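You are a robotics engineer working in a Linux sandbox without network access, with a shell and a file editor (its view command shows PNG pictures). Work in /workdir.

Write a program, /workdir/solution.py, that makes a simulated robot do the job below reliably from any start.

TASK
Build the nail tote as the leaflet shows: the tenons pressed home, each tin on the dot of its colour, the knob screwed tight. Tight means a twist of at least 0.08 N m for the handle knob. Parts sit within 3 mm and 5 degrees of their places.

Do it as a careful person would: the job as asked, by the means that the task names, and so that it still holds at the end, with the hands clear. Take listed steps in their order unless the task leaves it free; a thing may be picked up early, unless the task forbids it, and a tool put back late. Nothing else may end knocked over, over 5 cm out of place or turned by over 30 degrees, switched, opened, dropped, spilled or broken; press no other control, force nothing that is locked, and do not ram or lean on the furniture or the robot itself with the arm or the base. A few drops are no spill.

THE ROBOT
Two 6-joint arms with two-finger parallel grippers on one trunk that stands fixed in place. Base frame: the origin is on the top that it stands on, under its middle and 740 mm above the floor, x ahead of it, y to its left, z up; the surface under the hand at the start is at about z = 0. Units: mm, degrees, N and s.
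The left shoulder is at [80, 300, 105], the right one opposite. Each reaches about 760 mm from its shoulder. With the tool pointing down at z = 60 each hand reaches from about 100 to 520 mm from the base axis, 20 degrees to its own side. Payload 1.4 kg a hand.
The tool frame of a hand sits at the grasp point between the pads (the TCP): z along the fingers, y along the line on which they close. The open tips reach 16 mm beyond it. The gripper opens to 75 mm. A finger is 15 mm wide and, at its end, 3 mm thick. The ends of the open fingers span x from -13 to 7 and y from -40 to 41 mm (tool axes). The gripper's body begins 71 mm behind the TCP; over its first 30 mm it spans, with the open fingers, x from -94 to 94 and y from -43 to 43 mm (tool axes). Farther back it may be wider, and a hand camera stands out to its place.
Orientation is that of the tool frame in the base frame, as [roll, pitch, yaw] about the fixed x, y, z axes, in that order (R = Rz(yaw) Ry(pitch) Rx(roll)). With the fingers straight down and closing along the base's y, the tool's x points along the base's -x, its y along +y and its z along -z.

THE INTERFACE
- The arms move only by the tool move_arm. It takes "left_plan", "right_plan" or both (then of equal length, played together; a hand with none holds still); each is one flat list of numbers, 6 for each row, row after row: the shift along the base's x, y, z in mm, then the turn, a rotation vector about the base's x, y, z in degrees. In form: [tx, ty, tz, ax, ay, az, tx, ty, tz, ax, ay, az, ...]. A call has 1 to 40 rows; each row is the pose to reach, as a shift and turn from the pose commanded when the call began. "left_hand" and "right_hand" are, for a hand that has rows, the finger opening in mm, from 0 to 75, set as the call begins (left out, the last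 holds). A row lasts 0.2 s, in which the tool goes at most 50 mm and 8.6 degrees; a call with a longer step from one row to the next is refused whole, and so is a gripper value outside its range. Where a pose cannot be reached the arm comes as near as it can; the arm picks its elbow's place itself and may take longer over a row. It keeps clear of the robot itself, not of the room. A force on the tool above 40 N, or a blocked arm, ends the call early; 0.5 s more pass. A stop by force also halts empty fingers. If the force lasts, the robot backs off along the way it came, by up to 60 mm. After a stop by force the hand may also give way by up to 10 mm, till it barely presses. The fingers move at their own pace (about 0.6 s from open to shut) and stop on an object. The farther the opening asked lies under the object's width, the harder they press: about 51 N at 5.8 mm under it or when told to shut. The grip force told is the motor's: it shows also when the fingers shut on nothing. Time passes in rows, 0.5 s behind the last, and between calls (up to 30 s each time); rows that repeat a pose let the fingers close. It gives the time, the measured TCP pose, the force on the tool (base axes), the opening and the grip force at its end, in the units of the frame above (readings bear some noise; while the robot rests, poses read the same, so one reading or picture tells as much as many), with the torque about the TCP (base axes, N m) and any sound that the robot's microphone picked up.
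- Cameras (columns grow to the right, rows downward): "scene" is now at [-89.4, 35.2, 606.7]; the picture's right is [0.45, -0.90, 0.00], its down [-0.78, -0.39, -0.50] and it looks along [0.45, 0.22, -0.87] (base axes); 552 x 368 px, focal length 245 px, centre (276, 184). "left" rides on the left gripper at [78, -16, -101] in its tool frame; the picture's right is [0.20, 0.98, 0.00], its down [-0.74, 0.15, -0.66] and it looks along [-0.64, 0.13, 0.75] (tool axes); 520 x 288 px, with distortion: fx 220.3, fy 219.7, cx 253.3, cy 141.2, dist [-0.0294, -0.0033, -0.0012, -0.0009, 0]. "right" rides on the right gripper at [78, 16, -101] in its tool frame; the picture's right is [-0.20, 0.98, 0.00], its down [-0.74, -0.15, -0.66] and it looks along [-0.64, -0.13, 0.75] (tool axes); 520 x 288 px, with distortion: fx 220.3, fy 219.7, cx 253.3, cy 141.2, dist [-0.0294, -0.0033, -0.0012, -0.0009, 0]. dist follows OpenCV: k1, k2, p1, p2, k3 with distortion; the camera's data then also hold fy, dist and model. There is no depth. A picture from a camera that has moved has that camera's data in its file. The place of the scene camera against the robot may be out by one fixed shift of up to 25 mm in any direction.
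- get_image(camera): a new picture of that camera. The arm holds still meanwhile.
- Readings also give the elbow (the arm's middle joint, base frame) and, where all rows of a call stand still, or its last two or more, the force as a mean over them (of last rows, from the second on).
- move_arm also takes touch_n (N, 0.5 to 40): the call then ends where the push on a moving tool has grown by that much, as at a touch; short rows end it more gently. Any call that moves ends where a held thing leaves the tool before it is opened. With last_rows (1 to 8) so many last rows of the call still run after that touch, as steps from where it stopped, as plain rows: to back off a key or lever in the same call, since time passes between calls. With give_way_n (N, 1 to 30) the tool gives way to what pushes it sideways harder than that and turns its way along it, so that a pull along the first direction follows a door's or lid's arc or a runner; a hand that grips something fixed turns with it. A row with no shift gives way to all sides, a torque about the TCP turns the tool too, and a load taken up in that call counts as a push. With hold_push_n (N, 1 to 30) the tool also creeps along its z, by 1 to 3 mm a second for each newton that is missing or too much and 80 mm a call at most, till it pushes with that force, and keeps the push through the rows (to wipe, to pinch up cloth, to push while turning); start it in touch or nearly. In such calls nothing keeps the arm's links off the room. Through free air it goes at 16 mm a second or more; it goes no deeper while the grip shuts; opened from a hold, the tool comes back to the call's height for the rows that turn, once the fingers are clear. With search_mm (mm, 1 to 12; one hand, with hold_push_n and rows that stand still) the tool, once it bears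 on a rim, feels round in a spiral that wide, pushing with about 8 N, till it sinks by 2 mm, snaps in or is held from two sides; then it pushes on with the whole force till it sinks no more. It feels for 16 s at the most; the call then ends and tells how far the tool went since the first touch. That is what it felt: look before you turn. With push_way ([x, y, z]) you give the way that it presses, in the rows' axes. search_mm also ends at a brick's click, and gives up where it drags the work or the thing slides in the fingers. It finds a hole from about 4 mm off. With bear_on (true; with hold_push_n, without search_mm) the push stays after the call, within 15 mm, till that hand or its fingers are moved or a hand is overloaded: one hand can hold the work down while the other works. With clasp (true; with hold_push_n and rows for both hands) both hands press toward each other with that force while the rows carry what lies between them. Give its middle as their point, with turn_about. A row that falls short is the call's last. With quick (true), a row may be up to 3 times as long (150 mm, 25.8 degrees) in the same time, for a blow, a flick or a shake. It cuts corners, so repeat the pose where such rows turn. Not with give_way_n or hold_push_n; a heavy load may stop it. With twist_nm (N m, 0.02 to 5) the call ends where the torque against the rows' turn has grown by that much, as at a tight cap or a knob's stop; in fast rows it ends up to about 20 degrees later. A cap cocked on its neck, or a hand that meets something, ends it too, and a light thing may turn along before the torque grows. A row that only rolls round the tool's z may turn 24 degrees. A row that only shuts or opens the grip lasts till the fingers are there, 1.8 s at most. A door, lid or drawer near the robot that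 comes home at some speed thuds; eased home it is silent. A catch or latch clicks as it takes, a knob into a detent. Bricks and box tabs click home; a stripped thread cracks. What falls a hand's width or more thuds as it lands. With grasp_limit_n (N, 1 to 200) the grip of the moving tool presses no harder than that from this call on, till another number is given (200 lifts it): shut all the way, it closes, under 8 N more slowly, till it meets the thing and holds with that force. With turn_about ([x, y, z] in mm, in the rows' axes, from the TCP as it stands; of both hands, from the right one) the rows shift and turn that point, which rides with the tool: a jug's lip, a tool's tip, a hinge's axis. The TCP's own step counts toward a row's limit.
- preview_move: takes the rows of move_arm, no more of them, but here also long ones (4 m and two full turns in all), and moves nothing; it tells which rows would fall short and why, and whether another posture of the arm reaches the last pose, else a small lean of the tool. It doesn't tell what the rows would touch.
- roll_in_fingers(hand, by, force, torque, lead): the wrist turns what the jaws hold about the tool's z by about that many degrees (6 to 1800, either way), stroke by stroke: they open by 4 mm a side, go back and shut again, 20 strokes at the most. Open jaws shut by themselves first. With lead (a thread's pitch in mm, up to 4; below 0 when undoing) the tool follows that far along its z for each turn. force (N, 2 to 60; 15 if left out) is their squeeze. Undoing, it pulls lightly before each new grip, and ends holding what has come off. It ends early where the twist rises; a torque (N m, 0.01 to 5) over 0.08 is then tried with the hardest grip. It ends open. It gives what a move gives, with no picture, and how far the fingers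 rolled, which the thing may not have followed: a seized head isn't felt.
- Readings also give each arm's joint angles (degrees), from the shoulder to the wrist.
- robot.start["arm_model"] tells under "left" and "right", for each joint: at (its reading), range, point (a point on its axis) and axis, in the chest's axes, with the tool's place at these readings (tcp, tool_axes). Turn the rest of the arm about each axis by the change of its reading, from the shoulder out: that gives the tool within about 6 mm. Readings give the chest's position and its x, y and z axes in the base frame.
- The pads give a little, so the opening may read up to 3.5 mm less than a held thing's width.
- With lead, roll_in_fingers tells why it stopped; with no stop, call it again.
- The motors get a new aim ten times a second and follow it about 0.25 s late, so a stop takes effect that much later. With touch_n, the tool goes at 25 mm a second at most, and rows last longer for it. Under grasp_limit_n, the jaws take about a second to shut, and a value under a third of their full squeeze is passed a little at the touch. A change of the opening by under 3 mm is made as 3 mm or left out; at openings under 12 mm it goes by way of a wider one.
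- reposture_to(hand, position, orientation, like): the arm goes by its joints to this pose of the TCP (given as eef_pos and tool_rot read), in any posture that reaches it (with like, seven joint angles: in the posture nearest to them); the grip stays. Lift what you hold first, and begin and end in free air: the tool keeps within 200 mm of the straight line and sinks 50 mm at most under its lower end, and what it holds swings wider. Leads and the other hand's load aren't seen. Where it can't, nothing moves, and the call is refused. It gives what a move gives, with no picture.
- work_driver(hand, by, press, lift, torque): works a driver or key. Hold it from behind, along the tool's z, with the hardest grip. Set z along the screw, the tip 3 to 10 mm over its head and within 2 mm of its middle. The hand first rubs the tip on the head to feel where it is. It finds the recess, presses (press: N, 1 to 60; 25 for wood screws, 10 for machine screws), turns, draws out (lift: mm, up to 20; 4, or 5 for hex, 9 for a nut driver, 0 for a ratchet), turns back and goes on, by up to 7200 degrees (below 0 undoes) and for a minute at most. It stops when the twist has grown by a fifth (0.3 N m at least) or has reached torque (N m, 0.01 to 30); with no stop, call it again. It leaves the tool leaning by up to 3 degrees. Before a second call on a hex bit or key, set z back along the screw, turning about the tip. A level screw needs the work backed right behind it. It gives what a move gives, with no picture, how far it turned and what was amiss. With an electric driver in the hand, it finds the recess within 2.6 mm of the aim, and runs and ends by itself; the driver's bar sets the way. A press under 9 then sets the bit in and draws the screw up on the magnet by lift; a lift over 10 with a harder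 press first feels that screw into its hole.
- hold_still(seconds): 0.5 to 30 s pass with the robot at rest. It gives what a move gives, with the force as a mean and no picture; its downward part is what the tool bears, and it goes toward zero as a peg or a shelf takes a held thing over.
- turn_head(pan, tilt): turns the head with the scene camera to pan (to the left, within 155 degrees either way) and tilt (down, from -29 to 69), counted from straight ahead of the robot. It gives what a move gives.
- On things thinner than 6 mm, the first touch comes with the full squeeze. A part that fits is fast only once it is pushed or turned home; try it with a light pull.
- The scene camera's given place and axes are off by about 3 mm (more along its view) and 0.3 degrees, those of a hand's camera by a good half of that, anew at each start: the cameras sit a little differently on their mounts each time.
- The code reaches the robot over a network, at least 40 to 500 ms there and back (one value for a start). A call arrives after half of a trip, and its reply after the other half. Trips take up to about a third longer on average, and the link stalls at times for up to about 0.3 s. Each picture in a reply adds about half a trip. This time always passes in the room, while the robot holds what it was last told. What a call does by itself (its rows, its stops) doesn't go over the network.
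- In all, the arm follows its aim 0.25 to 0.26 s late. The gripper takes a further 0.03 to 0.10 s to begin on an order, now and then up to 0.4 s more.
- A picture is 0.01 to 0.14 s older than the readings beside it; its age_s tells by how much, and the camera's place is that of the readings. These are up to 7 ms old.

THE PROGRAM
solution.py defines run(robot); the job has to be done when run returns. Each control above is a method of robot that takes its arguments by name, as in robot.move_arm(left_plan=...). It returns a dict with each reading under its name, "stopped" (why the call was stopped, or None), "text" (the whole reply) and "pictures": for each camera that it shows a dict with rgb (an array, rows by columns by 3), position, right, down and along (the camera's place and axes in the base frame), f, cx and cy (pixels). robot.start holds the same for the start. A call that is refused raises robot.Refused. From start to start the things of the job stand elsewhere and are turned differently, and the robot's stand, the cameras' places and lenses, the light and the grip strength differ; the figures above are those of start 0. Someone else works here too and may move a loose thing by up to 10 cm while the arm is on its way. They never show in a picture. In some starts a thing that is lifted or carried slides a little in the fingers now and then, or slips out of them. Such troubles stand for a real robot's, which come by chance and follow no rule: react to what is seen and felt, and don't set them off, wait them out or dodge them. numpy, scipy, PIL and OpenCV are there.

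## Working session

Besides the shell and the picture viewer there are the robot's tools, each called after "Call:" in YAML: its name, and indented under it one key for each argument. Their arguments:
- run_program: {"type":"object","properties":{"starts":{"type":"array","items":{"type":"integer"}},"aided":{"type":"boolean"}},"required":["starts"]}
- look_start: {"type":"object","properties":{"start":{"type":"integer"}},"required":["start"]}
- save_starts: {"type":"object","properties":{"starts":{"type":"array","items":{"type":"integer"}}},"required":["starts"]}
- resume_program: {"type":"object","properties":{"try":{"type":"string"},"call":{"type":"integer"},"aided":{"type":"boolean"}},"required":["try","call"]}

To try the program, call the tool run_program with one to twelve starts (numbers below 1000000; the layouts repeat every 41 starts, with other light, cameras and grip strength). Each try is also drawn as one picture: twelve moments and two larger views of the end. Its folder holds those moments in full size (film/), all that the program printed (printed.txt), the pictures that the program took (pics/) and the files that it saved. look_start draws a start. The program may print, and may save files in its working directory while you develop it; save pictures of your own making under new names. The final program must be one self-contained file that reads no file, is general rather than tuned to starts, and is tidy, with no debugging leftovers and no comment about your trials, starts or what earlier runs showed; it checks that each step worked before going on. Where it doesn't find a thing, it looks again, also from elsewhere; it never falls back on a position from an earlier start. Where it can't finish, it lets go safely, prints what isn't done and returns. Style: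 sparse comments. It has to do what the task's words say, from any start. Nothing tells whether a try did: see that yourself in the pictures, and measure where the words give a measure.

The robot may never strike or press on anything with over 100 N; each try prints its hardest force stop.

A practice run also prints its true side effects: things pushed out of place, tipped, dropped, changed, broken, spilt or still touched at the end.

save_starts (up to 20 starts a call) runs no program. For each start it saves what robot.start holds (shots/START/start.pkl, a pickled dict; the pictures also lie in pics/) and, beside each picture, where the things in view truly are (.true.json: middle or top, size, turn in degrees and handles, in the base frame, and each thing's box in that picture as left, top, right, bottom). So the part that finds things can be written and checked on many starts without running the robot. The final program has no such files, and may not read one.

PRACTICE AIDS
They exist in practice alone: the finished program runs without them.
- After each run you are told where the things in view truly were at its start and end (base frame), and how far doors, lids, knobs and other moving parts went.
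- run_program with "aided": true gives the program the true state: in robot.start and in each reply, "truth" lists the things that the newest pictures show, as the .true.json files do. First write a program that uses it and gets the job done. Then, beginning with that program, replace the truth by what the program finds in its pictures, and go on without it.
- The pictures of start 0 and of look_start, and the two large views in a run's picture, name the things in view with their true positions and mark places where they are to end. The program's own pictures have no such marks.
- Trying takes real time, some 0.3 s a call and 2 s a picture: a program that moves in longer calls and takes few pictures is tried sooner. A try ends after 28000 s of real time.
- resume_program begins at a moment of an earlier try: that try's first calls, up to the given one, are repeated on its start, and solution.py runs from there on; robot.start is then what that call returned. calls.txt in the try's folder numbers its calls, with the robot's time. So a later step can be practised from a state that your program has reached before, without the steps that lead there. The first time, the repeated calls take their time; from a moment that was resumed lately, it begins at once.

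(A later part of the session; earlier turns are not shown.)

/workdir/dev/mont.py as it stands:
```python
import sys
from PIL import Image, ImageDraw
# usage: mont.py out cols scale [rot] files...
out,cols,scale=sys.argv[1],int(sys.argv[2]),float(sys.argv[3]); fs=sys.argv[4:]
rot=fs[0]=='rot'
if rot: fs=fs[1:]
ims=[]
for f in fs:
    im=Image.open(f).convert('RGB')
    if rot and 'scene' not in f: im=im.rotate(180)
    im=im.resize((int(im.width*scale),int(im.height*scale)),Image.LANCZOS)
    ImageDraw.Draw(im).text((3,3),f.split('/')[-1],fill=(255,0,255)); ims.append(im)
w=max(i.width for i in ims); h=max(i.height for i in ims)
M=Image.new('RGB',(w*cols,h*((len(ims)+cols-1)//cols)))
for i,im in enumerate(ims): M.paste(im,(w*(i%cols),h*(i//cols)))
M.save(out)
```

Call:
run_program:
  starts: [3,8,11,12,13,14,15,16,17,25]
  aided: true

```text
start 3: the program ran to its end; ended at 1051 s after 658 calls; force stops 0; side effects: nt rod is still touched; nt end2 is still touched; picture: runs/047_start3/film.png
truly, at the start (base frame, mm): tote floor middle [260.0, 70.0, 7.0], turned -90.0 degrees; long divider middle [385.0, 40.0, 24.0], turned -90.0 degrees; tote side middle [425.0, 40.0, 24.0], turned -90.0 degrees; tote side middle [465.0, 40.0, 24.0], turned -90.0 degrees; red nail tin middle [400.0, -234.0, 29.0], turned 117.0 degrees; yellow nail tin middle [264.0, -120.0, 29.0], turned 79.0 degrees; blue nail tin middle [329.0, -109.0, 29.0], turned -79.0 degrees; white nail tin middle [126.0, -45.0, 29.0], turned -54.0 degrees; black nail tin middle [329.0, -195.0, 29.0], turned 174.0 degrees; orange nail tin middle [171.0, -226.0, 29.0], turned -164.0 degrees; handle rod middle [409.0, 290.0, 22.0], turned 0.0 degrees; cross divider middle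 [260.0, 247.0, 30.0], turned -90.0 degrees; cross divider middle [260.0, 289.0, 30.0], turned -90.0 degrees; tote end middle [260.0, 331.0, 87.0], turned -90.0 degrees; tote end middle [260.0, 373.0, 87.0], turned -90.0 degrees; handle knob middle [134.0, 156.0, 11.0], turned -103.0 degrees
truly, at the end (base frame, mm): tote floor middle [285.0, 17.0, 18.0], turned -87.0 degrees; long divider middle [285.0, 20.0, 45.0], turned -87.0 degrees; tote side middle [343.0, 23.0, 45.0], turned -87.0 degrees; tote side middle [227.0, 17.0, 45.0], turned -87.0 degrees; red nail tin middle [257.0, 88.0, 48.0], turned 170.0 degrees; yellow nail tin middle [260.0, 26.0, 54.0], turned 118.0 degrees; blue nail tin middle [255.0, -40.0, 60.0], turned -91.0 degrees; white nail tin middle [314.0, 82.0, 48.0], turned -22.0 degrees; black nail tin middle [319.0, 17.0, 55.0], turned -148.0 degrees; orange nail tin middle [320.0, -41.0, 61.0], turned -169.0 degrees; handle rod middle [281.0, 45.0, 151.0], turned -7.0 degrees; cross divider middle [283.0, 50.0, 36.0], turned -87.0 degrees; cross divider middle [286.0, -11.0, 42.0], turned -87.0 degrees; tote end middle [289.0, -70.0, 106.0], turned -87.0 degrees; tote end middle [279.0, 120.0, 87.0], turned -87.0 degrees; gauge beam middle [385.0, -395.0, 10.0], turned -90.0 degrees
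  TROUBLE the knob is not where it was 195 [('fit_knob', 1929), ('tigh
>> DROP knob floor t 1045.1 [259.4 -33.4 144.   69.8  69.  -69.8]
>> verdict lon 3.0 sid 6.7 sid 0.7 red 10.2 yel 9.5 blu 7.9 whi 6.7 bla 5.1 ora 10.9 rod 28.6 cro 4.3 cro 4.5 end 14.5 end 13.5
CRASH Trouble('stopped in row 13 (right hand): the held thing left the tool; the commanded pose is now the [('go', 1086), ('follow', 1051), ('send', 2190), ('send', 983)]

start 8: the program ran to its end; ended at 1456 s after 844 calls; force stops 0; side effects: none; picture: runs/047_start8/film.png
truly, at the start (base frame, mm): tote floor middle [254.0, 69.0, 7.0], turned -33.0 degrees; long divider middle [435.0, 40.0, 24.0], turned -90.0 degrees; tote side middle [475.0, 40.0, 24.0], turned -90.0 degrees; tote side middle [515.0, 40.0, 24.0], turned -90.0 degrees; red nail tin middle [428.0, -101.0, 29.0], turned -159.0 degrees; yellow nail tin middle [410.0, -202.0, 29.0], turned -135.0 degrees; blue nail tin middle [487.0, -245.0, 29.0], turned 69.0 degrees; white nail tin middle [344.0, -103.0, 29.0], turned 173.0 degrees; black nail tin middle [235.0, -154.0, 29.0], turned 135.0 degrees; orange nail tin middle [157.0, -191.0, 29.0], turned 163.0 degrees; handle rod middle [459.0, 290.0, 22.0], turned 0.0 degrees; cross divider middle [310.0, 247.0, 30.0], turned -90.0 degrees; cross divider middle [310.0, 289.0, 30.0], turned -90.0 degrees; tote end middle [310.0, 331.0, 87.0], turned -90.0 degrees; tote end middle [310.0, 373.0, 87.0], turned -90.0 degrees; handle knob middle [343.0, -214.0, 11.0], turned -75.0 degrees
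truly, at the end (base frame, mm): tote floor middle [254.0, 60.0, 7.0], turned -93.0 degrees; long divider middle [254.0, 60.0, 34.0], turned -93.0 degrees; tote side middle [311.0, 56.0, 34.0], turned -93.0 degrees; tote side middle [196.0, 63.0, 34.0], turned -93.0 degrees; red nail tin middle [229.0, 124.0, 43.0], turned -135.0 degrees; yellow nail tin middle [224.0, 62.0, 43.0], turned -78.0 degrees; blue nail tin middle [221.0, -1.0, 43.0], turned 17.0 degrees; white nail tin middle [288.0, 120.0, 43.0], turned -101.0 degrees; black nail tin middle [283.0, 58.0, 43.0], turned 134.0 degrees; orange nail tin middle [279.0, -6.0, 43.0], turned 111.0 degrees; handle rod middle [254.0, 60.0, 143.0], turned 177.0 degrees; cross divider middle [256.0, 91.0, 28.0], turned -93.0 degrees; cross divider middle [252.0, 29.0, 28.0], turned -93.0 degrees; tote end middle [248.0, -36.0, 85.0], turned -93.0 degrees; tote end middle [259.0, 156.0, 85.0], turned -93.0 degrees; handle knob middle [248.0, -53.0, 143.0], turned -3.0 degrees
>> DONE 1455.5
>> verdict lon 0.0 sid 0.9 sid 0.8 red 0.3 yel 1.1 blu 0.6 whi 1.1 bla 0.1 ora 1.7 rod 1.0 cro 0.1 cro 0.1 end 0.4 end 1.3 kno 2.0

start 11: the program ran to its end; ended at 651 s after 423 calls; force stops 0; side effects: none; picture: runs/047_start11/film.png
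truly, at the start (base frame, mm): tote floor middle [231.0, 85.0, 7.0], turned 162.0 degrees; long divider middle [435.0, 40.0, 24.0], turned -90.0 degrees; tote side middle [475.0, 40.0, 24.0], turned -90.0 degrees; tote side middle [515.0, 40.0, 24.0], turned -90.0 degrees; red nail tin middle [165.0, -297.0, 29.0], turned -9.0 degrees; yellow nail tin middle [285.0, -174.0, 29.0], turned 75.0 degrees; blue nail tin middle [508.0, -272.0, 29.0], turned -4.0 degrees; white nail tin middle [133.0, -94.0, 29.0], turned 163.0 degrees; black nail tin middle [323.0, -322.0, 29.0], turned -169.0 degrees; orange nail tin middle [454.0, -184.0, 29.0], turned -98.0 degrees; handle rod middle [459.0, 290.0, 22.0], turned 0.0 degrees; cross divider middle [310.0, 247.0, 30.0], turned -90.0 degrees; cross divider middle [310.0, 289.0, 30.0], turned -90.0 degrees; tote end middle [310.0, 331.0, 87.0], turned -90.0 degrees; tote end middle [310.0, 373.0, 87.0], turned -90.0 degrees; handle knob middle [207.0, -66.0, 11.0], turned -53.0 degrees
truly, at the end (base frame, mm): tote floor middle [261.0, 66.0, 7.0], turned -91.0 degrees; long divider middle [261.0, 66.0, 34.0], turned -91.0 degrees; tote side middle [320.0, 65.0, 34.0], turned -91.0 degrees; tote side middle [203.0, 67.0, 34.0], turned -91.0 degrees; red nail tin middle [165.0, -297.0, 29.0], turned -9.0 degrees; yellow nail tin middle [285.0, -174.0, 29.0], turned 75.0 degrees; blue nail tin middle [508.0, -272.0, 29.0], turned -4.0 degrees; white nail tin middle [290.0, 129.0, 43.0], turned 161.0 degrees; black nail tin middle [290.0, 66.0, 43.0], turned -125.0 degrees; orange nail tin middle [289.0, 3.0, 43.0], turned 32.0 degrees; handle rod middle [459.0, 290.0, 22.0], turned 0.0 degrees; cross divider middle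 [262.0, 97.0, 28.0], turned -91.0 degrees; cross divider middle [261.0, 35.0, 28.0], turned -92.0 degrees; tote end middle [259.0, -30.0, 85.0], turned -91.0 degrees; tote end middle [264.0, 162.0, 85.0], turned -92.0 degrees; handle knob middle [190.0, -178.0, 11.0], turned -113.0 degrees
  TROUBLE no hand can get at the red 118 [('set_tin', 1572), ('place_t
  TROUBLE no hand can get at the red 119 [('set_tin', 1572), ('place_t
  TROUBLE no hand can get at the red 120 [('set_tin', 1572), ('place_t
  TROUBLE no hand can get at the red 121 [('set_tin', 1572), ('place_t
  TROUBLE no hand can get at the red 122 [('set_tin', 1572), ('place_t
  TROUBLE no hand can get at the red 123 [('set_tin', 1572), ('place_t
>> verdict lon 0.0 sid 1.4 sid 0.9 red 432.2 yel 247.1 blu 392.3 whi 2.5 bla 1.0 ora 1.1 rod 322.9 cro 0.0 cro 1.0 end 1.1 end 0.1 kno 197.7
CRASH Blocked('no hand can get at the red') [('set_tin', 1572), ('place_tin', 1585), ('pick', 1463), ('take', 1425)]

start 12: the program ran to its end; ended at 366 s after 251 calls; force stops 0; side effects: nt cross2 is still touched; picture: runs/047_start12/film.png
truly, at the start (base frame, mm): tote floor middle [265.0, 190.0, 7.0], turned -95.0 degrees; long divider middle [385.0, 140.0, 24.0], turned -90.0 degrees; tote side middle [425.0, 140.0, 24.0], turned -90.0 degrees; tote side middle [465.0, 140.0, 24.0], turned -90.0 degrees; red nail tin middle [115.0, 105.0, 29.0], turned -55.0 degrees; yellow nail tin middle [144.0, -6.0, 29.0], turned -180.0 degrees; blue nail tin middle [138.0, -185.0, 29.0], turned -21.0 degrees; white nail tin middle [300.0, 11.0, 29.0], turned 128.0 degrees; black nail tin middle [398.0, -80.0, 29.0], turned -52.0 degrees; orange nail tin middle [210.0, -34.0, 29.0], turned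 148.0 degrees; handle rod middle [409.0, 390.0, 22.0], turned 0.0 degrees; cross divider middle [260.0, 347.0, 30.0], turned -90.0 degrees; cross divider middle [260.0, 389.0, 30.0], turned -90.0 degrees; tote end middle [260.0, 431.0, 87.0], turned -90.0 degrees; tote end middle [260.0, 473.0, 87.0], turned -90.0 degrees; handle knob middle [221.0, -144.0, 11.0], turned 59.0 degrees
truly, at the end (base frame, mm): tote floor middle [270.0, 61.0, 7.0], turned -91.0 degrees; long divider middle [385.0, 140.0, 24.0], turned -90.0 degrees; tote side middle [425.0, 140.0, 24.0], turned -90.0 degrees; tote side middle [465.0, 140.0, 24.0], turned -90.0 degrees; red nail tin middle [115.0, 105.0, 29.0], turned -55.0 degrees; yellow nail tin middle [114.0, -83.0, 29.0], turned -179.0 degrees; blue nail tin middle [138.0, -185.0, 29.0], turned -21.0 degrees; white nail tin middle [273.0, -239.0, 29.0], turned -173.0 degrees; black nail tin middle [398.0, -80.0, 29.0], turned -52.0 degrees; orange nail tin middle [313.0, -141.0, 29.0], turned 116.0 degrees; handle rod middle [409.0, 390.0, 22.0], turned 0.0 degrees; cross divider middle [271.0, 92.0, 28.0], turned -91.0 degrees; cross divider middle [275.0, 31.0, 43.0], turned -91.0 degrees; tote end middle [260.0, 431.0, 87.0], turned -90.0 degrees; tote end middle [260.0, 473.0, 87.0], turned -90.0 degrees; handle knob middle [221.0, -144.0, 11.0], turned 59.0 degrees
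  TROUBLE the floor is not where it was 36 [('set_floor', 1561), ('pic
  TROUBLE the cross 2 does not go in 69 [('fit_panel', 1665), ('insert
  TROUBLE the left arm cannot stand there 70 [('fit_panel', 1665), ('i
  TROUBLE the left arm cannot stand there 71 [('fit_panel', 1665), ('i
  TROUBLE the left arm cannot stand there 72 [('fit_panel', 1665), ('i
  TROUBLE the left arm cannot stand there 73 [('fit_panel', 1665), ('i
  TROUBLE the left arm cannot stand there 74 [('fit_panel', 1665), ('i
>> verdict lon 139.8 sid 126.0 sid 158.8 red 129.1 yel 192.9 blu 210.9 whi 363.4 bla 172.5 ora 140.6 rod 377.3 cro 0.5 cro 16.0 end 274.2 end 316.2 kn
CRASH Blocked('the left arm cannot stand there') [('fit_panel', 1665), ('insert_panel', 1684), ('go', 1362), ('go', 1078)]

start 13: the program ran to its end; ended at 1407 s after 796 calls; force stops 0; side effects: none; picture: runs/047_start13/film.png
truly, at the start (base frame, mm): tote floor middle [220.0, 87.0, 7.0], turned 147.0 degrees; long divider middle [435.0, 40.0, 24.0], turned -90.0 degrees; tote side middle [475.0, 40.0, 24.0], turned -90.0 degrees; tote side middle [515.0, 40.0, 24.0], turned -90.0 degrees; red nail tin middle [466.0, -166.0, 29.0], turned -66.0 degrees; yellow nail tin middle [189.0, -277.0, 29.0], turned -87.0 degrees; blue nail tin middle [260.0, -268.0, 29.0], turned 75.0 degrees; white nail tin middle [488.0, -273.0, 29.0], turned 89.0 degrees; black nail tin middle [374.0, -230.0, 29.0], turned 36.0 degrees; orange nail tin middle [272.0, -185.0, 29.0], turned -176.0 degrees; handle rod middle [459.0, 290.0, 22.0], turned 0.0 degrees; cross divider middle [310.0, 247.0, 30.0], turned -90.0 degrees; cross divider middle [310.0, 289.0, 30.0], turned -90.0 degrees; tote end middle [310.0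, 331.0, 87.0], turned -90.0 degrees; tote end middle [310.0, 373.0, 87.0], turned -90.0 degrees; handle knob middle [129.0, -113.0, 11.0], turned 157.0 degrees
truly, at the end (base frame, mm): tote floor middle [258.0, 72.0, 7.0], turned -88.0 degrees; long divider middle [258.0, 72.0, 34.0], turned -88.0 degrees; tote side middle [317.0, 74.0, 34.0], turned -88.0 degrees; tote side middle [200.0, 69.0, 34.0], turned -88.0 degrees; red nail tin middle [228.0, 134.0, 43.0], turned -19.0 degrees; yellow nail tin middle [229.0, 71.0, 43.0], turned 17.0 degrees; blue nail tin middle [232.0, 7.0, 43.0], turned 90.0 degrees; white nail tin middle [285.0, 136.0, 43.0], turned -149.0 degrees; black nail tin middle [288.0, 73.0, 43.0], turned 68.0 degrees; orange nail tin middle [291.0, 11.0, 43.0], turned 126.0 degrees; handle rod middle [259.0, 72.0, 144.0], turned 2.0 degrees; cross divider middle [257.0, 103.0, 28.0], turned -88.0 degrees; cross divider middle [259.0, 41.0, 28.0], turned -88.0 degrees; tote end middle [262.0, -24.0, 85.0], turned -88.0 degrees; tote end middle [254.0, 167.0, 85.0], turned -88.0 degrees; handle knob middle [263.0, -42.0, 144.0], turned -178.0 degrees
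  TROUBLE the white is not where it was 90 [('set_tin', 1572), ('place
>> DONE 1406.4
>> verdict lon 0.0 sid 1.2 sid 1.5 red 0.7 yel 0.2 blu 2.2 whi 0.9 bla 1.1 ora 2.6 rod 1.1 cro 0.2 cro 0.2 end 1.6 end 1.7 kno 2.2

start 14: the program ran to its end; ended at 1289 s after 924 calls; force stops 0; side effects: none; picture: runs/047_start14/film.png
truly, at the start (base frame, mm): tote floor middle [260.0, 211.0, 7.0], turned 6.0 degrees; long divider middle [435.0, 140.0, 24.0], turned -90.0 degrees; tote side middle [475.0, 140.0, 24.0], turned -90.0 degrees; tote side middle [515.0, 140.0, 24.0], turned -90.0 degrees; red nail tin middle [75.0, 108.0, 29.0], turned -23.0 degrees; yellow nail tin middle [284.0, -37.0, 29.0], turned 132.0 degrees; blue nail tin middle [427.0, -101.0, 29.0], turned -148.0 degrees; white nail tin middle [318.0, -111.0, 29.0], turned 77.0 degrees; black nail tin middle [415.0, 7.0, 29.0], turned 19.0 degrees; orange nail tin middle [169.0, -103.0, 29.0], turned 179.0 degrees; handle rod middle [459.0, 390.0, 22.0], turned 0.0 degrees; cross divider middle [310.0, 347.0, 30.0], turned -90.0 degrees; cross divider middle [310.0, 389.0, 30.0], turned -90.0 degrees; tote end middle [310.0, 431.0, 87.0], turned -90.0 degrees; tote end middle [310.0, 473.0, 87.0], turned -90.0 degrees; handle knob middle [315.0, -185.0, 11.0], turned 47.0 degrees
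truly, at the end (base frame, mm): tote floor middle [259.0, 67.0, 7.0], turned -93.0 degrees; long divider middle [259.0, 67.0, 34.0], turned -93.0 degrees; tote side middle [317.0, 64.0, 34.0], turned -93.0 degrees; tote side middle [201.0, 70.0, 34.0], turned -93.0 degrees; red nail tin middle [234.0, 130.0, 43.0], turned -9.0 degrees; yellow nail tin middle [230.0, 69.0, 43.0], turned 173.0 degrees; blue nail tin middle [229.0, 6.0, 43.0], turned -149.0 degrees; white nail tin middle [291.0, 128.0, 43.0], turned 165.0 degrees; black nail tin middle [287.0, 65.0, 43.0], turned 4.0 degrees; orange nail tin middle [286.0, 3.0, 43.0], turned 130.0 degrees; handle rod middle [259.0, 67.0, 143.0], turned 178.0 degrees; cross divider middle [261.0, 98.0, 28.0], turned -93.0 degrees; cross divider middle [258.0, 36.0, 28.0], turned -93.0 degrees; tote end middle [255.0, -29.0, 85.0], turned -93.0 degrees; tote end middle [264.0, 163.0, 85.0], turned -93.0 degrees; handle knob middle [254.0, -46.0, 143.0], turned -3.0 degrees
>> DONE 1288.7
>> verdict lon 0.0 sid 0.1 sid 0.1 red 1.1 yel 0.6 blu 2.2 whi 0.2 bla 1.1 ora 1.3 rod 1.0 cro 0.4 cro 0.6 end 0.9 end 0.3 kno 1.6

start 15: the program ran to its end; ended at 1097 s after 692 calls; force stops 0; side effects: none; picture: runs/047_start15/film.png
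truly, at the start (base frame, mm): tote floor middle [250.0, 284.0, 7.0], turned 0.0 degrees; long divider middle [435.0, 240.0, 24.0], turned -90.0 degrees; tote side middle [475.0, 240.0, 24.0], turned -90.0 degrees; tote side middle [515.0, 240.0, 24.0], turned -90.0 degrees; red nail tin middle [316.0, 128.0, 29.0], turned -157.0 degrees; yellow nail tin middle [452.0, 45.0, 29.0], turned 73.0 degrees; blue nail tin middle [378.0, -95.0, 29.0], turned -174.0 degrees; white nail tin middle [74.0, 66.0, 29.0], turned 57.0 degrees; black nail tin middle [237.0, 120.0, 29.0], turned 49.0 degrees; orange nail tin middle [292.0, 31.0, 29.0], turned -64.0 degrees; handle rod middle [459.0, 490.0, 22.0], turned 0.0 degrees; cross divider middle [310.0, 447.0, 30.0], turned -90.0 degrees; cross divider middle [310.0, 489.0, 30.0], turned -90.0 degrees; tote end middle [310.0, 531.0, 87.0], turned -90.0 degrees; tote end middle [310.0, 573.0, 87.0], turned -90.0 degrees; handle knob middle [11.0, 190.0, 11.0], turned -61.0 degrees
truly, at the end (base frame, mm): tote floor middle [251.0, 80.0, 7.0], turned -92.0 degrees; long divider middle [251.0, 79.0, 34.0], turned -92.0 degrees; tote side middle [309.0, 78.0, 34.0], turned -92.0 degrees; tote side middle [193.0, 81.0, 34.0], turned -92.0 degrees; red nail tin middle [224.0, 144.0, 43.0], turned 97.0 degrees; yellow nail tin middle [223.0, 82.0, 43.0], turned 86.0 degrees; blue nail tin middle [220.0, 16.0, 43.0], turned -162.0 degrees; white nail tin middle [283.0, 143.0, 43.0], turned -93.0 degrees; black nail tin middle [280.0, 79.0, 43.0], turned 33.0 degrees; orange nail tin middle [278.0, 16.0, 43.0], turned -78.0 degrees; handle rod middle [252.0, 80.0, 143.0], turned -2.0 degrees; cross divider middle [252.0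, 111.0, 28.0], turned -92.0 degrees; cross divider middle [250.0, 49.0, 28.0], turned -92.0 degrees; tote end middle [248.0, -16.0, 85.0], turned -92.0 degrees; tote end middle [254.0, 176.0, 85.0], turned -92.0 degrees; handle knob middle [11.0, 190.0, 11.0], turned -61.0 degrees
  TROUBLE the left arm cannot stand there 183 [('fit_knob', 1928), ('s
  TROUBLE the left arm cannot stand there 184 [('fit_knob', 1928), ('s
  TROUBLE the left arm would meet the robot 185 [('fit_knob', 1928), (
  TROUBLE the left arm fell short 186 [('fit_knob', 1928), ('start_kno
  TROUBLE the left arm would meet the robot 187 [('fit_knob', 1928), (
  TROUBLE the left arm fell short 188 [('fit_knob', 1928), ('start_kno
>> verdict lon 1.0 sid 0.3 sid 0.6 red 0.8 yel 1.6 blu 2.3 whi 1.9 bla 0.1 ora 0.7 rod 1.4 cro 0.1 cro 0.1 end 0.3 end 0.3 kno 352.0
CRASH Blocked('the left arm fell short') [('go', 1086), ('follow', 1051), ('send', 2190), ('send', 981)]

start 16: the program ran to its end; ended at 1558 s after 922 calls; force stops 0; side effects: none; picture: runs/047_start16/film.png
truly, at the start (base frame, mm): tote floor middle [307.0, 186.0, 7.0], turned -98.0 degrees; long divider middle [435.0, 140.0, 24.0], turned -90.0 degrees; tote side middle [475.0, 140.0, 24.0], turned -90.0 degrees; tote side middle [515.0, 140.0, 24.0], turned -90.0 degrees; red nail tin middle [487.0, -111.0, 29.0], turned -176.0 degrees; yellow nail tin middle [116.0, 120.0, 29.0], turned -34.0 degrees; blue nail tin middle [152.0, 44.0, 29.0], turned 162.0 degrees; white nail tin middle [366.0, 6.0, 29.0], turned 166.0 degrees; black nail tin middle [305.0, -61.0, 29.0], turned -91.0 degrees; orange nail tin middle [188.0, -79.0, 29.0], turned -27.0 degrees; handle rod middle [459.0, 390.0,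 22.0], turned 0.0 degrees; cross divider middle [310.0, 347.0, 30.0], turned -90.0 degrees; cross divider middle [310.0, 389.0, 30.0], turned -90.0 degrees; tote end middle [310.0, 431.0, 87.0], turned -90.0 degrees; tote end middle [310.0, 473.0, 87.0], turned -90.0 degrees; handle knob middle [140.0, -162.0, 11.0], turned 52.0 degrees
truly, at the end (base frame, mm): tote floor middle [243.0, 112.0, 7.0], turned -94.0 degrees; long divider middle [243.0, 112.0, 34.0], turned -94.0 degrees; tote side middle [301.0, 107.0, 34.0], turned -94.0 degrees; tote side middle [184.0, 116.0, 34.0], turned -94.0 degrees; red nail tin middle [220.0, 177.0, 43.0], turned -155.0 degrees; yellow nail tin middle [214.0, 115.0, 43.0], turned -7.0 degrees; blue nail tin middle [210.0, 50.0, 43.0], turned 114.0 degrees; white nail tin middle [277.0, 171.0, 43.0], turned -124.0 degrees; black nail tin middle [272.0, 110.0, 43.0], turned -92.0 degrees; orange nail tin middle [266.0, 46.0, 43.0], turned -92.0 degrees; handle rod middle [243.0, 113.0, 144.0], turned 176.0 degrees; cross divider middle [245.0, 143.0, 28.0], turned -94.0 degrees; cross divider middle [240.0, 81.0, 28.0], turned -94.0 degrees; tote end middle [236.0, 16.0, 85.0], turned -94.0 degrees; tote end middle [250.0, 208.0, 85.0], turned -94.0 degrees; handle knob middle [235.0, -1.0, 144.0], turned -4.0 degrees
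  TROUBLE the floor is not where it was 28 [('set_floor', 1562), ('put
>> DROP floor left t 97.1 [236.  118.4  96.1  -2.1   2.4 -91.1]
>> lies [292.0, 165.0, 7.0] -98.0 0
  TROUBLE the floor is not where it was 37 [('set_floor', 1561), ('pic
>> DROP floor left t 156.4 [282.7 157.3  83.2  -0.1   0.5 -97.4]
>> lies [296.0, 165.0, 7.0] -98.0 0
>> DONE 1557.3
>> verdict lon 0.0 sid 0.8 sid 1.2 red 1.4 yel 0.9 blu 1.9 whi 1.3 bla 0.1 ora 2.0 rod 1.0 cro 0.3 cro 0.7 end 0.3 end 0.3 kno 0.8

start 17: the program ran to its end; ended at 1301 s after 853 calls; force stops 0; side effects: none; picture: runs/047_start17/film.png
truly, at the start (base frame, mm): tote floor middle [195.0, 103.0, 7.0], turned 168.0 degrees; long divider middle [385.0, 90.0, 24.0], turned -90.0 degrees; tote side middle [425.0, 90.0, 24.0], turned -90.0 degrees; tote side middle [465.0, 90.0, 24.0], turned -90.0 degrees; red nail tin middle [240.0, -227.0, 29.0], turned 133.0 degrees; yellow nail tin middle [84.0, -62.0, 29.0], turned 150.0 degrees; blue nail tin middle [494.0, -159.0, 29.0], turned -169.0 degrees; white nail tin middle [101.0, -181.0, 29.0], turned -80.0 degrees; black nail tin middle [354.0, -51.0, 29.0], turned 119.0 degrees; orange nail tin middle [263.0, -141.0, 29.0], turned 90.0 degrees; handle rod middle [409.0, 340.0, 22.0], turned 0.0 degrees; cross divider middle [260.0, 297.0, 30.0], turned -90.0 degrees; cross divider middle [260.0, 339.0, 30.0], turned -90.0 degrees; tote end middle [260.0, 381.0, 87.0], turned -90.0 degrees; tote end middle [260.0, 423.0, 87.0], turned -90.0 degrees; handle knob middle [397.0, -198.0, 11.0], turned 145.0 degrees
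truly, at the end (base frame, mm): tote floor middle [230.0, 66.0, 7.0], turned -90.0 degrees; long divider middle [230.0, 66.0, 34.0], turned -90.0 degrees; tote side middle [288.0, 65.0, 34.0], turned -91.0 degrees; tote side middle [172.0, 66.0, 34.0], turned -91.0 degrees; red nail tin middle [203.0, 130.0, 43.0], turned -155.0 degrees; yellow nail tin middle [202.0, 66.0, 43.0], turned -1.0 degrees; blue nail tin middle [202.0, 3.0, 43.0], turned -168.0 degrees; white nail tin middle [259.0, 127.0, 43.0], turned 27.0 degrees; black nail tin middle [260.0, 66.0, 43.0], turned 116.0 degrees; orange nail tin middle [260.0, 4.0, 43.0], turned 15.0 degrees; handle rod middle [231.0, 67.0, 143.0], turned 180.0 degrees; cross divider middle [231.0, 97.0, 28.0], turned -91.0 degrees; cross divider middle [230.0, 35.0, 28.0], turned -90.0 degrees; tote end middle [230.0, -30.0, 85.0], turned -91.0 degrees; tote end middle [231.0, 162.0, 85.0], turned -90.0 degrees; handle knob middle [230.0, -47.0, 143.0], turned 180.0 degrees
>> DONE 1300.4
>> verdict lon 0.0 sid 0.6 sid 0.4 red 2.0 yel 1.0 blu 1.6 whi 1.4 bla 1.0 ora 1.6 rod 1.7 cro 0.8 cro 0.2 end 0.6 end 0.2 kno 1.6

start 25: the program ran to its end; ended at 314 s after 184 calls; force stops 0; side effects: none; picture: runs/047_start25/film.png
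truly, at the start (base frame, mm): tote floor middle [310.0, 270.0, 7.0], turned -90.0 degrees; long divider middle [435.0, 240.0, 24.0], turned -90.0 degrees; tote side middle [475.0, 240.0, 24.0], turned -90.0 degrees; tote side middle [515.0, 240.0, 24.0], turned -90.0 degrees; red nail tin middle [466.0, 75.0, 29.0], turned -117.0 degrees; yellow nail tin middle [160.0, 348.0, 29.0], turned -38.0 degrees; blue nail tin middle [272.0, 68.0, 29.0], turned -162.0 degrees; white nail tin middle [359.0, 75.0, 29.0], turned -41.0 degrees; black nail tin middle [351.0, -89.0, 29.0], turned 75.0 degrees; orange nail tin middle [142.0, 153.0, 29.0], turned -140.0 degrees; handle rod middle [459.0, 490.0, 22.0], turned 0.0 degrees; cross divider middle [310.0, 447.0, 30.0], turned -90.0 degrees; cross divider middle [310.0, 489.0, 30.0], turned -90.0 degrees; tote end middle [310.0, 531.0, 87.0], turned -90.0 degrees; tote end middle [310.0, 573.0, 87.0], turned -90.0 degrees; handle knob middle [38.0, 172.0, 11.0], turned 54.0 degrees
truly, at the end (base frame, mm): tote floor middle [270.0, 78.0, 7.0], turned -90.0 degrees; long divider middle [435.0, 240.0, 24.0], turned -90.0 degrees; tote side middle [475.0, 240.0, 24.0], turned -90.0 degrees; tote side middle [515.0, 240.0, 24.0], turned -90.0 degrees; red nail tin middle [466.0, 75.0, 29.0], turned -117.0 degrees; yellow nail tin middle [160.0, 348.0, 29.0], turned -38.0 degrees; blue nail tin middle [147.0, -132.0, 29.0], turned -177.0 degrees; white nail tin middle [249.0, -150.0, 29.0], turned -40.0 degrees; black nail tin middle [310.0, -137.0, 29.0], turned 75.0 degrees; orange nail tin middle [142.0, 153.0, 29.0], turned -140.0 degrees; handle rod middle [459.0, 490.0, 22.0], turned 0.0 degrees; cross divider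 middle [270.0, 109.0, 28.0], turned -90.0 degrees; cross divider middle [270.0, 47.0, 28.0], turned -90.0 degrees; tote end middle [339.0, 432.0, 30.0], turned 158.0 degrees; tote end middle [310.0, 573.0, 87.0], turned -90.0 degrees; handle knob middle [38.0, 172.0, 11.0], turned 54.0 degrees
  TROUBLE the end 1 is not where it was 54 [('fit_panel', 1665), ('ins
>> DROP end 1 left t 280.1 [411.  483.  140.3   5.3 -12.5   3.4]
>> lies [339.0, 432.0, 30.0] 158.0 90
>> verdict lon 231.4 sid 219.4 sid 248.0 red 234.2 yel 282.0 blu 175.4 whi 294.9 bla 215.4 ora 208.9 rod 469.4 cro 0.3 cro 0.3 end 272.4 end 400.9 kno
CRASH SystemError() [('run', 2158), ('run', 2244), ('attempt', 2098), ('mislay', 2060)]
```

```bash
cd /workdir/runs; grep "^  knob" 047*/log.txt | cut -c1-120; awk '/== CK knob/{p=1} p' 047_start3/log.txt | cut -c1-170 | head -32; cd /workdir/dev; python3 mont.py /tmp/a.png 3 0.5 ../runs/047_start3/o{184,185,186,187,188,191,192,193,194}_*.jpg
```

```text
047_start13/log.txt:  knob 7.6 9.7 10.4 [ 0.2 -0.2  0.3] [-0.3  2.1 -0.8]
047_start14/log.txt:  knob 8.7 10.9 10.9 [-1.4 -1.6  0.3] [ 0.   2.9 -0.8]
047_start16/log.txt:  knob 6.2 9.1 8.9 [-0.7 -0.3 -0. ] [ 0.   2.7 -1. ]
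047_start17/log.txt:  knob 6.9 14.2 18.9 [ 0.1 -6.6  0. ] [ 1.9  6.1 -1.9]
047_start17/log.txt:  knob 5.5 7.2 6.9 [ 0.1  0.7 -0.1] [ 0.1  1.6 -0.7]
047_start3/log.txt:  knob 8.7 10.9 16.0 [-1.3 -1.1  0.3] [1.5 6.6 2. ]
047_start8/log.txt:  knob 6.3 8.6 8.1 [-1.1 -0.6 -0. ] [ 0.1  1.  -0.4]
== CK knob call 570 pic 176 t 907.5
  see 177 r floor 0.61 side2 0.74 cross1 0.67 end2 0.58 red 0.59 yellow 0.39 knob 0.62
  see 178 r floor 0.63 side2 0.75 cross1 0.64 end2 0.57 red 0.44 yellow 0.42 knob 0.62
  pick knob right [ -2.7   3.4 -23. ] [1.3 2.8 2.7] [0.7 2.6 1.7] 11.4
  grip right 0 26.9 60.5
  see 179 r floor 0.56 long 0.64 side1 0.44 side2 0.77 cross1 0.67 cross2 0.57 end1 0.55 end2 0.94 rod 0.60 white 0.72 black 0.14 red 0.51 yellow 0.54 blue 0.58 knob 0.90
  grip right 37.0 36.8 0.1
  see 180 r floor 0.61 side2 0.76 cross1 0.84 cross2 0.65 end1 0.63 end2 0.94 rod 0.77 white 0.52 red 0.47 yellow 0.57 blue 0.54 knob 0.61
  see 181 r floor 0.48 long 0.48 side2 0.77 cross1 0.65 cross2 0.56 end1 0.61 end2 0.57 white 0.64 red 0.59 yellow 0.58 blue 0.65 knob 0.53
  see 182 r floor 0.43 side2 0.80 cross1 0.61 cross2 0.56 end1 0.65 end2 0.71 white 0.64 red 0.60 yellow 0.68 blue 0.62 knob 0.51
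  pick knob right [ -1.2   0.4 -22.6] [1.5 1.  1.3] [1.3 0.1 0.6] 22.9
  grip right 0 26.2 60.8
  see 183 r floor 0.52 long 0.62 side2 0.79 cross1 0.61 cross2 0.59 end1 0.58 end2 0.77 white 0.63 red 0.64 yellow 0.59 blue 0.67 knob 0.79
  see 184 r floor 0.65 long 0.46 side1 0.47 side2 0.77 cross1 0.61 cross2 0.63 end1 0.49 end2 0.60 rod 0.46 white 0.67 red 0.59 yellow 0.63 blue 0.63 knob 0.75
  see 185 r floor 0.56 side1 0.51 end1 0.61 end2 0.45 rod 0.41 knob 0.72
  see 186 r end1 0.63 rod 0.39 knob 0.35
  see 187 l side1 0.61 cross1 0.31 cross2 0.55 end1 0.53 rod 0.71 white 0.61 black 0.44 orange 0.57
  see 188 r end1 0.78 rod 0.06 knob 0.29
  see 189 l floor 0.40 long 0.67 side1 0.53 side2 0.52 cross1 0.57 cross2 0.52 end1 0.70 end2 0.39 rod 0.62 black 0.50 orange 0.59 red 0.56 yellow 0.59 blue 0.61
  see 190 l floor 0.56 long 0.56 side1 0.60 side2 0.55 cross1 0.61 cross2 0.52 end1 0.67 end2 0.40 rod 0.59 black 0.49 orange 0.42 red 0.48 yellow 0.49 blue 0.60
  pick rod left [  3.8  -0.8 -19.4] [0.1 0.7 0.9] [0.1 0.7 0.9] 13.7
  grip left 0 14.7 59.9
  see 191 l floor 0.54 long 0.47 side1 0.57 side2 0.55 cross1 0.56 cross2 0.54 end1 0.63 end2 0.39 rod 0.60 red 0.49 yellow 0.59 blue 0.54
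  see 192 r end1 0.91
  see 193 r end1 0.90
  knob 8.7 10.9 16.0 [-1.3 -1.1  0.3] [1.5 6.6 2. ]
  see 194 r end1 0.97
  see 195 l floor 0.47 long 0.28 side1 0.59 side2 0.57 cross1 0.55 cross2 0.47 end1 0.63 end2 0.39 rod 0.61 red 0.48 yellow 0.55 blue 0.53
  TROUBLE the knob is not where it was 195 [('fit_knob', 1929), ('tighten_knob', 2004)]
>> DROP knob floor t 1045.1 [259.4 -33.4 144.   69.8  69.  -69.8]
  !! t=1049 stopped in row 13 (right hand): the held thing left the tool; the commanded pose is now the measured one ['stopped in row 13 (right hand): the held thing left
>> verdict lon 3.0 sid 6.7 sid 0.7 red 10.2 yel 9.5 blu 7.9 whi 6.7 bla 5.1 ora 10.9 rod 28.6 cro 4.3 cro 4.5 end 14.5 end 13.5
```

View /tmp/a.png

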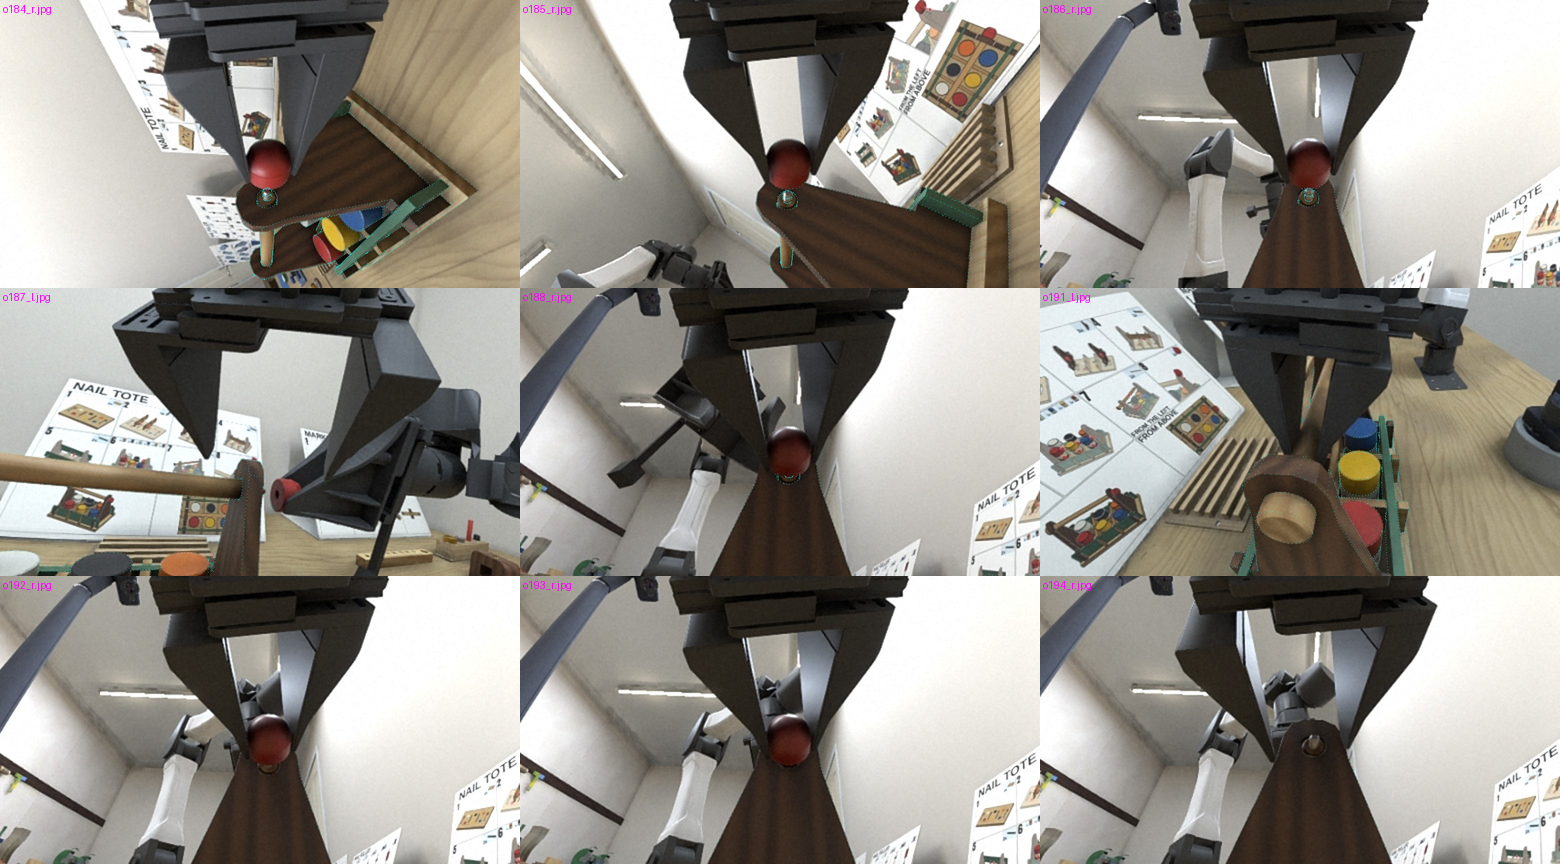

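```bash
cd /workdir/runs; awk '/== CK floor/{p=1} p' 047_start12/log.txt | grep -v "^  grip" | cut -c1-150 | head -75
```

```text
== CK floor call 18 pic 23 t 44.1
  see 24 r floor 0.96 long 0.69 side1 0.50 side2 0.71 white 0.45
  see 25 r floor 0.81 long 0.69 side1 0.77 side2 0.71 white 0.42
  pick white right [  0.6  -0.5 -23.4] [-0.4  1.6  1.6] [-0.4 -1.2  0.1] 15.3
  see 26 r floor 0.53 long 0.16 side1 0.49 side2 0.45 white 0.30
  see 27 r floor 0.98 long 0.54 side1 0.56 side2 0.59 white 0.42
  see 28 r floor 0.72 end1 0.41 end2 0.81 orange 0.49
  see 29 r floor 0.68 end1 0.34 end2 0.81 orange 0.48
  pick orange right [  0.2  -0.1 -20.9] [0.1 2.2 2.8] [-0.6 -0.3  1. ] 25.5
  see 30 r floor 0.73 long 0.60 side1 0.51 side2 0.54 rod 0.29 orange 0.46
  see 31 r floor 0.71 long 0.62 side1 0.63 side2 0.67 rod 0.33 orange 0.44
  see 32 r floor 0.66 long 0.51 side1 0.67 side2 0.59 yellow 0.39
  see 33 r floor 0.65 long 0.57 side1 0.65 side2 0.58 yellow 0.45
  pick yellow right [  0.4  -1.1 -21.7] [-0.1  0.8  2. ] [-0.5  0.1  1. ] 14.1
  see 34 r floor 0.73 long 0.33 side1 0.56 side2 0.52 yellow 0.44
  see 35 r floor 0.64 side1 0.48 side2 0.59 yellow 0.41
  see 36 l floor 0.30 long 0.46 side1 0.78 cross1 0.54 cross2 0.46 end1 0.43 rod 0.50
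  TROUBLE the floor is not where it was 36 [('set_floor', 1561), ('pick', 1463), ('take', 1435)]
  see 37 s floor 0.53 long 0.79 side1 0.60 side2 0.68 cross1 0.69 cross2 0.70 end1 0.56 end2 0.36 rod 0.35
  see 38 s floor 0.91
  see 39 l floor 0.80 long 0.12 cross1 0.56 rod 0.46
  see 40 l floor 0.77 cross1 0.52 rod 0.42
  pick floor left [  0.6  -0.3 -14.6] [ 1.5 -0.5  2.6] [ 0.8  0.4 -0.4] 39.0
  see 41 l floor 0.78 side1 0.87 side2 0.55 cross1 0.56 cross2 0.58 rod 0.32
  see 42 l floor 0.77 long 0.53 cross1 0.99 rod 0.41
== CK cross 1 call 102 pic 42 t 172.8
  see 43 l floor 0.74 long 0.68 side1 0.71 side2 0.65 cross1 0.44 cross2 0.65 end1 0.51 end2 0.53 rod 0.45
  see 44 l floor 0.63 long 0.63 side1 0.66 side2 0.72 cross1 0.39 cross2 0.64 end1 0.58 end2 0.68 rod 0.55
  pick cross 1 left [  0.3   0.2 -21.5] [ 0.9 -0.6  1.2] [-0.3  0.8  0.1] 27.5
  see 45 l floor 0.83 long 0.59 side1 0.57 side2 0.59 cross1 0.56 cross2 0.88 rod 0.38
  see 46 r floor 0.69 long 0.54 side1 0.47 side2 0.34 cross1 0.47 end1 0.62
  see 47 l floor 0.79 long 0.52 side1 0.55 cross1 0.52 cross2 0.63 end1 0.46 rod 0.33
  see 48 r floor 0.68 long 0.50 side1 0.50 side2 0.36 cross1 0.50 cross2 0.64 end1 0.71
  tenon (1, -1, 1) [ 0.3  4.   5.7  5.1 10.4 11.2] [ 0.3 -2.7  1.8 -0.7  0.2  0. ]
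  see 49 l floor 0.79 long 0.68 side1 0.65 cross1 0.33 cross2 0.98 rod 0.36
  see 50 r floor 0.62 long 0.51 side1 0.43 side2 0.39 cross1 0.45 cross2 0.73 end1 0.63 end2 0.55 rod 0.41
  lift -0.054145490066689866
  see 51 l floor 0.74 long 0.77 side1 0.74 side2 0.73 cross1 0.34
  press cross 1 17 1
== CK cross 2 call 145 pic 51 t 235.0
  see 52 l floor 0.39 long 0.49 side1 0.58 side2 0.70 cross2 0.42 end1 0.24 end2 0.40 rod 0.14
  see 53 l long 0.32 side1 0.53 side2 0.62 cross2 0.46 end1 0.44 end2 0.63 rod 0.14
  pick cross 2 left [ -1.7   0.7 -21.7] [0.4 0.2 1.9] [0.2 0.1 1.1] 14.1
  see 54 l floor 0.79 long 0.72 side1 0.50 side2 0.66 cross1 0.63 cross2 0.04 rod 0.22
  see 55 r floor 0.57 long 0.28 side1 0.40 side2 0.41 cross1 0.22 cross2 0.16 end1 0.56
  see 56 l floor 0.81 long 0.70 side1 0.46 cross1 0.57 cross2 0.06 rod 0.29
  see 57 r floor 0.50 long 0.07 side1 0.16 side2 0.32 cross1 0.02 cross2 0.12 end1 0.06
  tenon (1, 1, 1) [-21.8 -21.3 -21.4] [-7.3 -6.2 39.3 -3.5  7.2  1.4]
  see 58 l floor 0.73 long 0.55 side1 0.63 side2 0.66 cross1 0.62 cross2 0.12 rod 0.24
  see 59 r floor 0.48 long 0.27 side1 0.41 side2 0.39 cross1 0.27 cross2 0.17 end1 0.71
  tenon (-1, -1, 1) [-5.8 -6.1 -6.7] [ 7.2 -7.3 22.3 -2.3 -7.5  0.6]
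  see 60 l floor 0.78 long 0.68 side1 0.56 side2 0.87 cross1 0.57 cross2 0.15 rod 0.32
  see 61 r floor 0.56 long 0.22 side1 0.38 side2 0.43 cross1 0.31 cross2 0.14 end1 0.73
  tenon (-1, 1, 1) [-1.8 -1.7  0.2] [ 4.5  0.4 15.8 -1.1 -6.   0.1]
  see 62 l floor 0.78 long 0.79 side1 0.47 side2 0.87 cross1 0.55 cross2 0.15 rod 0.28
  see 63 r floor 0.63 long 0.28 side1 0.34 side2 0.42 cross1 0.41 cross2 0.16 end1 0.61
  tenon (1, 1, 1) [-10.6 -10.2  -9.4] [ 0.4 -5.2 26.  -2.5  5.5  0.8]
  see 64 l floor 0.76 long 0.71 side1 0.66 side2 0.65 cross1 0.64 cross2 0.32 rod 0.26
  see 65 r floor 0.56 long 0.36 side1 0.40 side2 0.41 cross1 0.59 cross2 0.16 end1 0.60
  tenon (-1, -1, 1) [-3.8 -4.1 -4.4] [ 8.4 -6.  20.4 -1.3 -8.3  0.3]
  see 66 l floor 0.81 long 0.77 side1 0.58 side2 0.79 cross1 0.55 cross2 0.19 rod 0.29
  see 67 r floor 0.62 long 0.25 side1 0.36 side2 0.43 cross1 0.32 cross2 0.16 end1 0.67
  tenon (-1, 1, 1) [-5.  -2.8  1.3 -0.4 -5.9 -4.6] [ 0.2 -1.5 19.3 -0.9 -0.9  0.2]
  see 68 l floor 0.82 long 0.80 side1 0.54 side2 0.75 cross1 0.58 cross2 0.16 rod 0.27
  see 69 r floor 0.62 long 0.27 side1 0.35 side2 0.43 cross1 0.59 cross2 0.17 end1 0.64
  tenon (1, 1, 1) [-10.  -10.2  -8.4] [-0.4 -1.8 24.6 -1.4  5.   0.4]
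  TROUBLE the cross 2 does not go in 69 [('fit_panel', 1665), ('insert_panel', 1691)]
  see 70 s floor 0.82 long 0.81 side1 0.35 side2 0.87 cross1 0.60 cross2 0.33 end1 0.63 end2 0.69 rod 0.35
  TROUBLE the left arm cannot stand there 70 [('fit_panel', 1665), ('insert_panel', 1684), ('go', 1362), ('go', 1078)]
  see 71 s floor 0.84 long 0.82 side1 0.35 side2 0.87 cross1 0.67 cross2 0.38 end1 0.63 end2 0.68 rod 0.35
  TROUBLE the left arm cannot stand there 71 [('fit_panel', 1665), ('insert_panel', 1684), ('go', 1362), ('go', 1078)]
  see 72 s floor 0.83 long 0.81 side1 0.34 side2 0.86 cross1 0.66 cross2 0.38 end1 0.63 end2 0.68 rod 0.35
  TROUBLE the left arm cannot stand there 72 [('fit_panel', 1665), ('insert_panel', 1684), ('go', 1362), ('go', 1078)]
  see 73 s floor 0.81 long 0.82 side1 0.35 side2 0.86 cross1 0.65 cross2 0.40 end1 0.63 end2 0.69 rod 0.36
  TROUBLE the left arm cannot stand there 73 [('fit_panel', 1665), ('insert_panel', 1684), ('go', 1362), ('go', 1078)]
```

```bash
cd /workdir/dev; python3 mont.py /tmp/a.png 3 0.5 ../runs/047_start12/o0{35,36,39,45,52,53,54,55,56}_*.jpg
```

```text
(no output)
```

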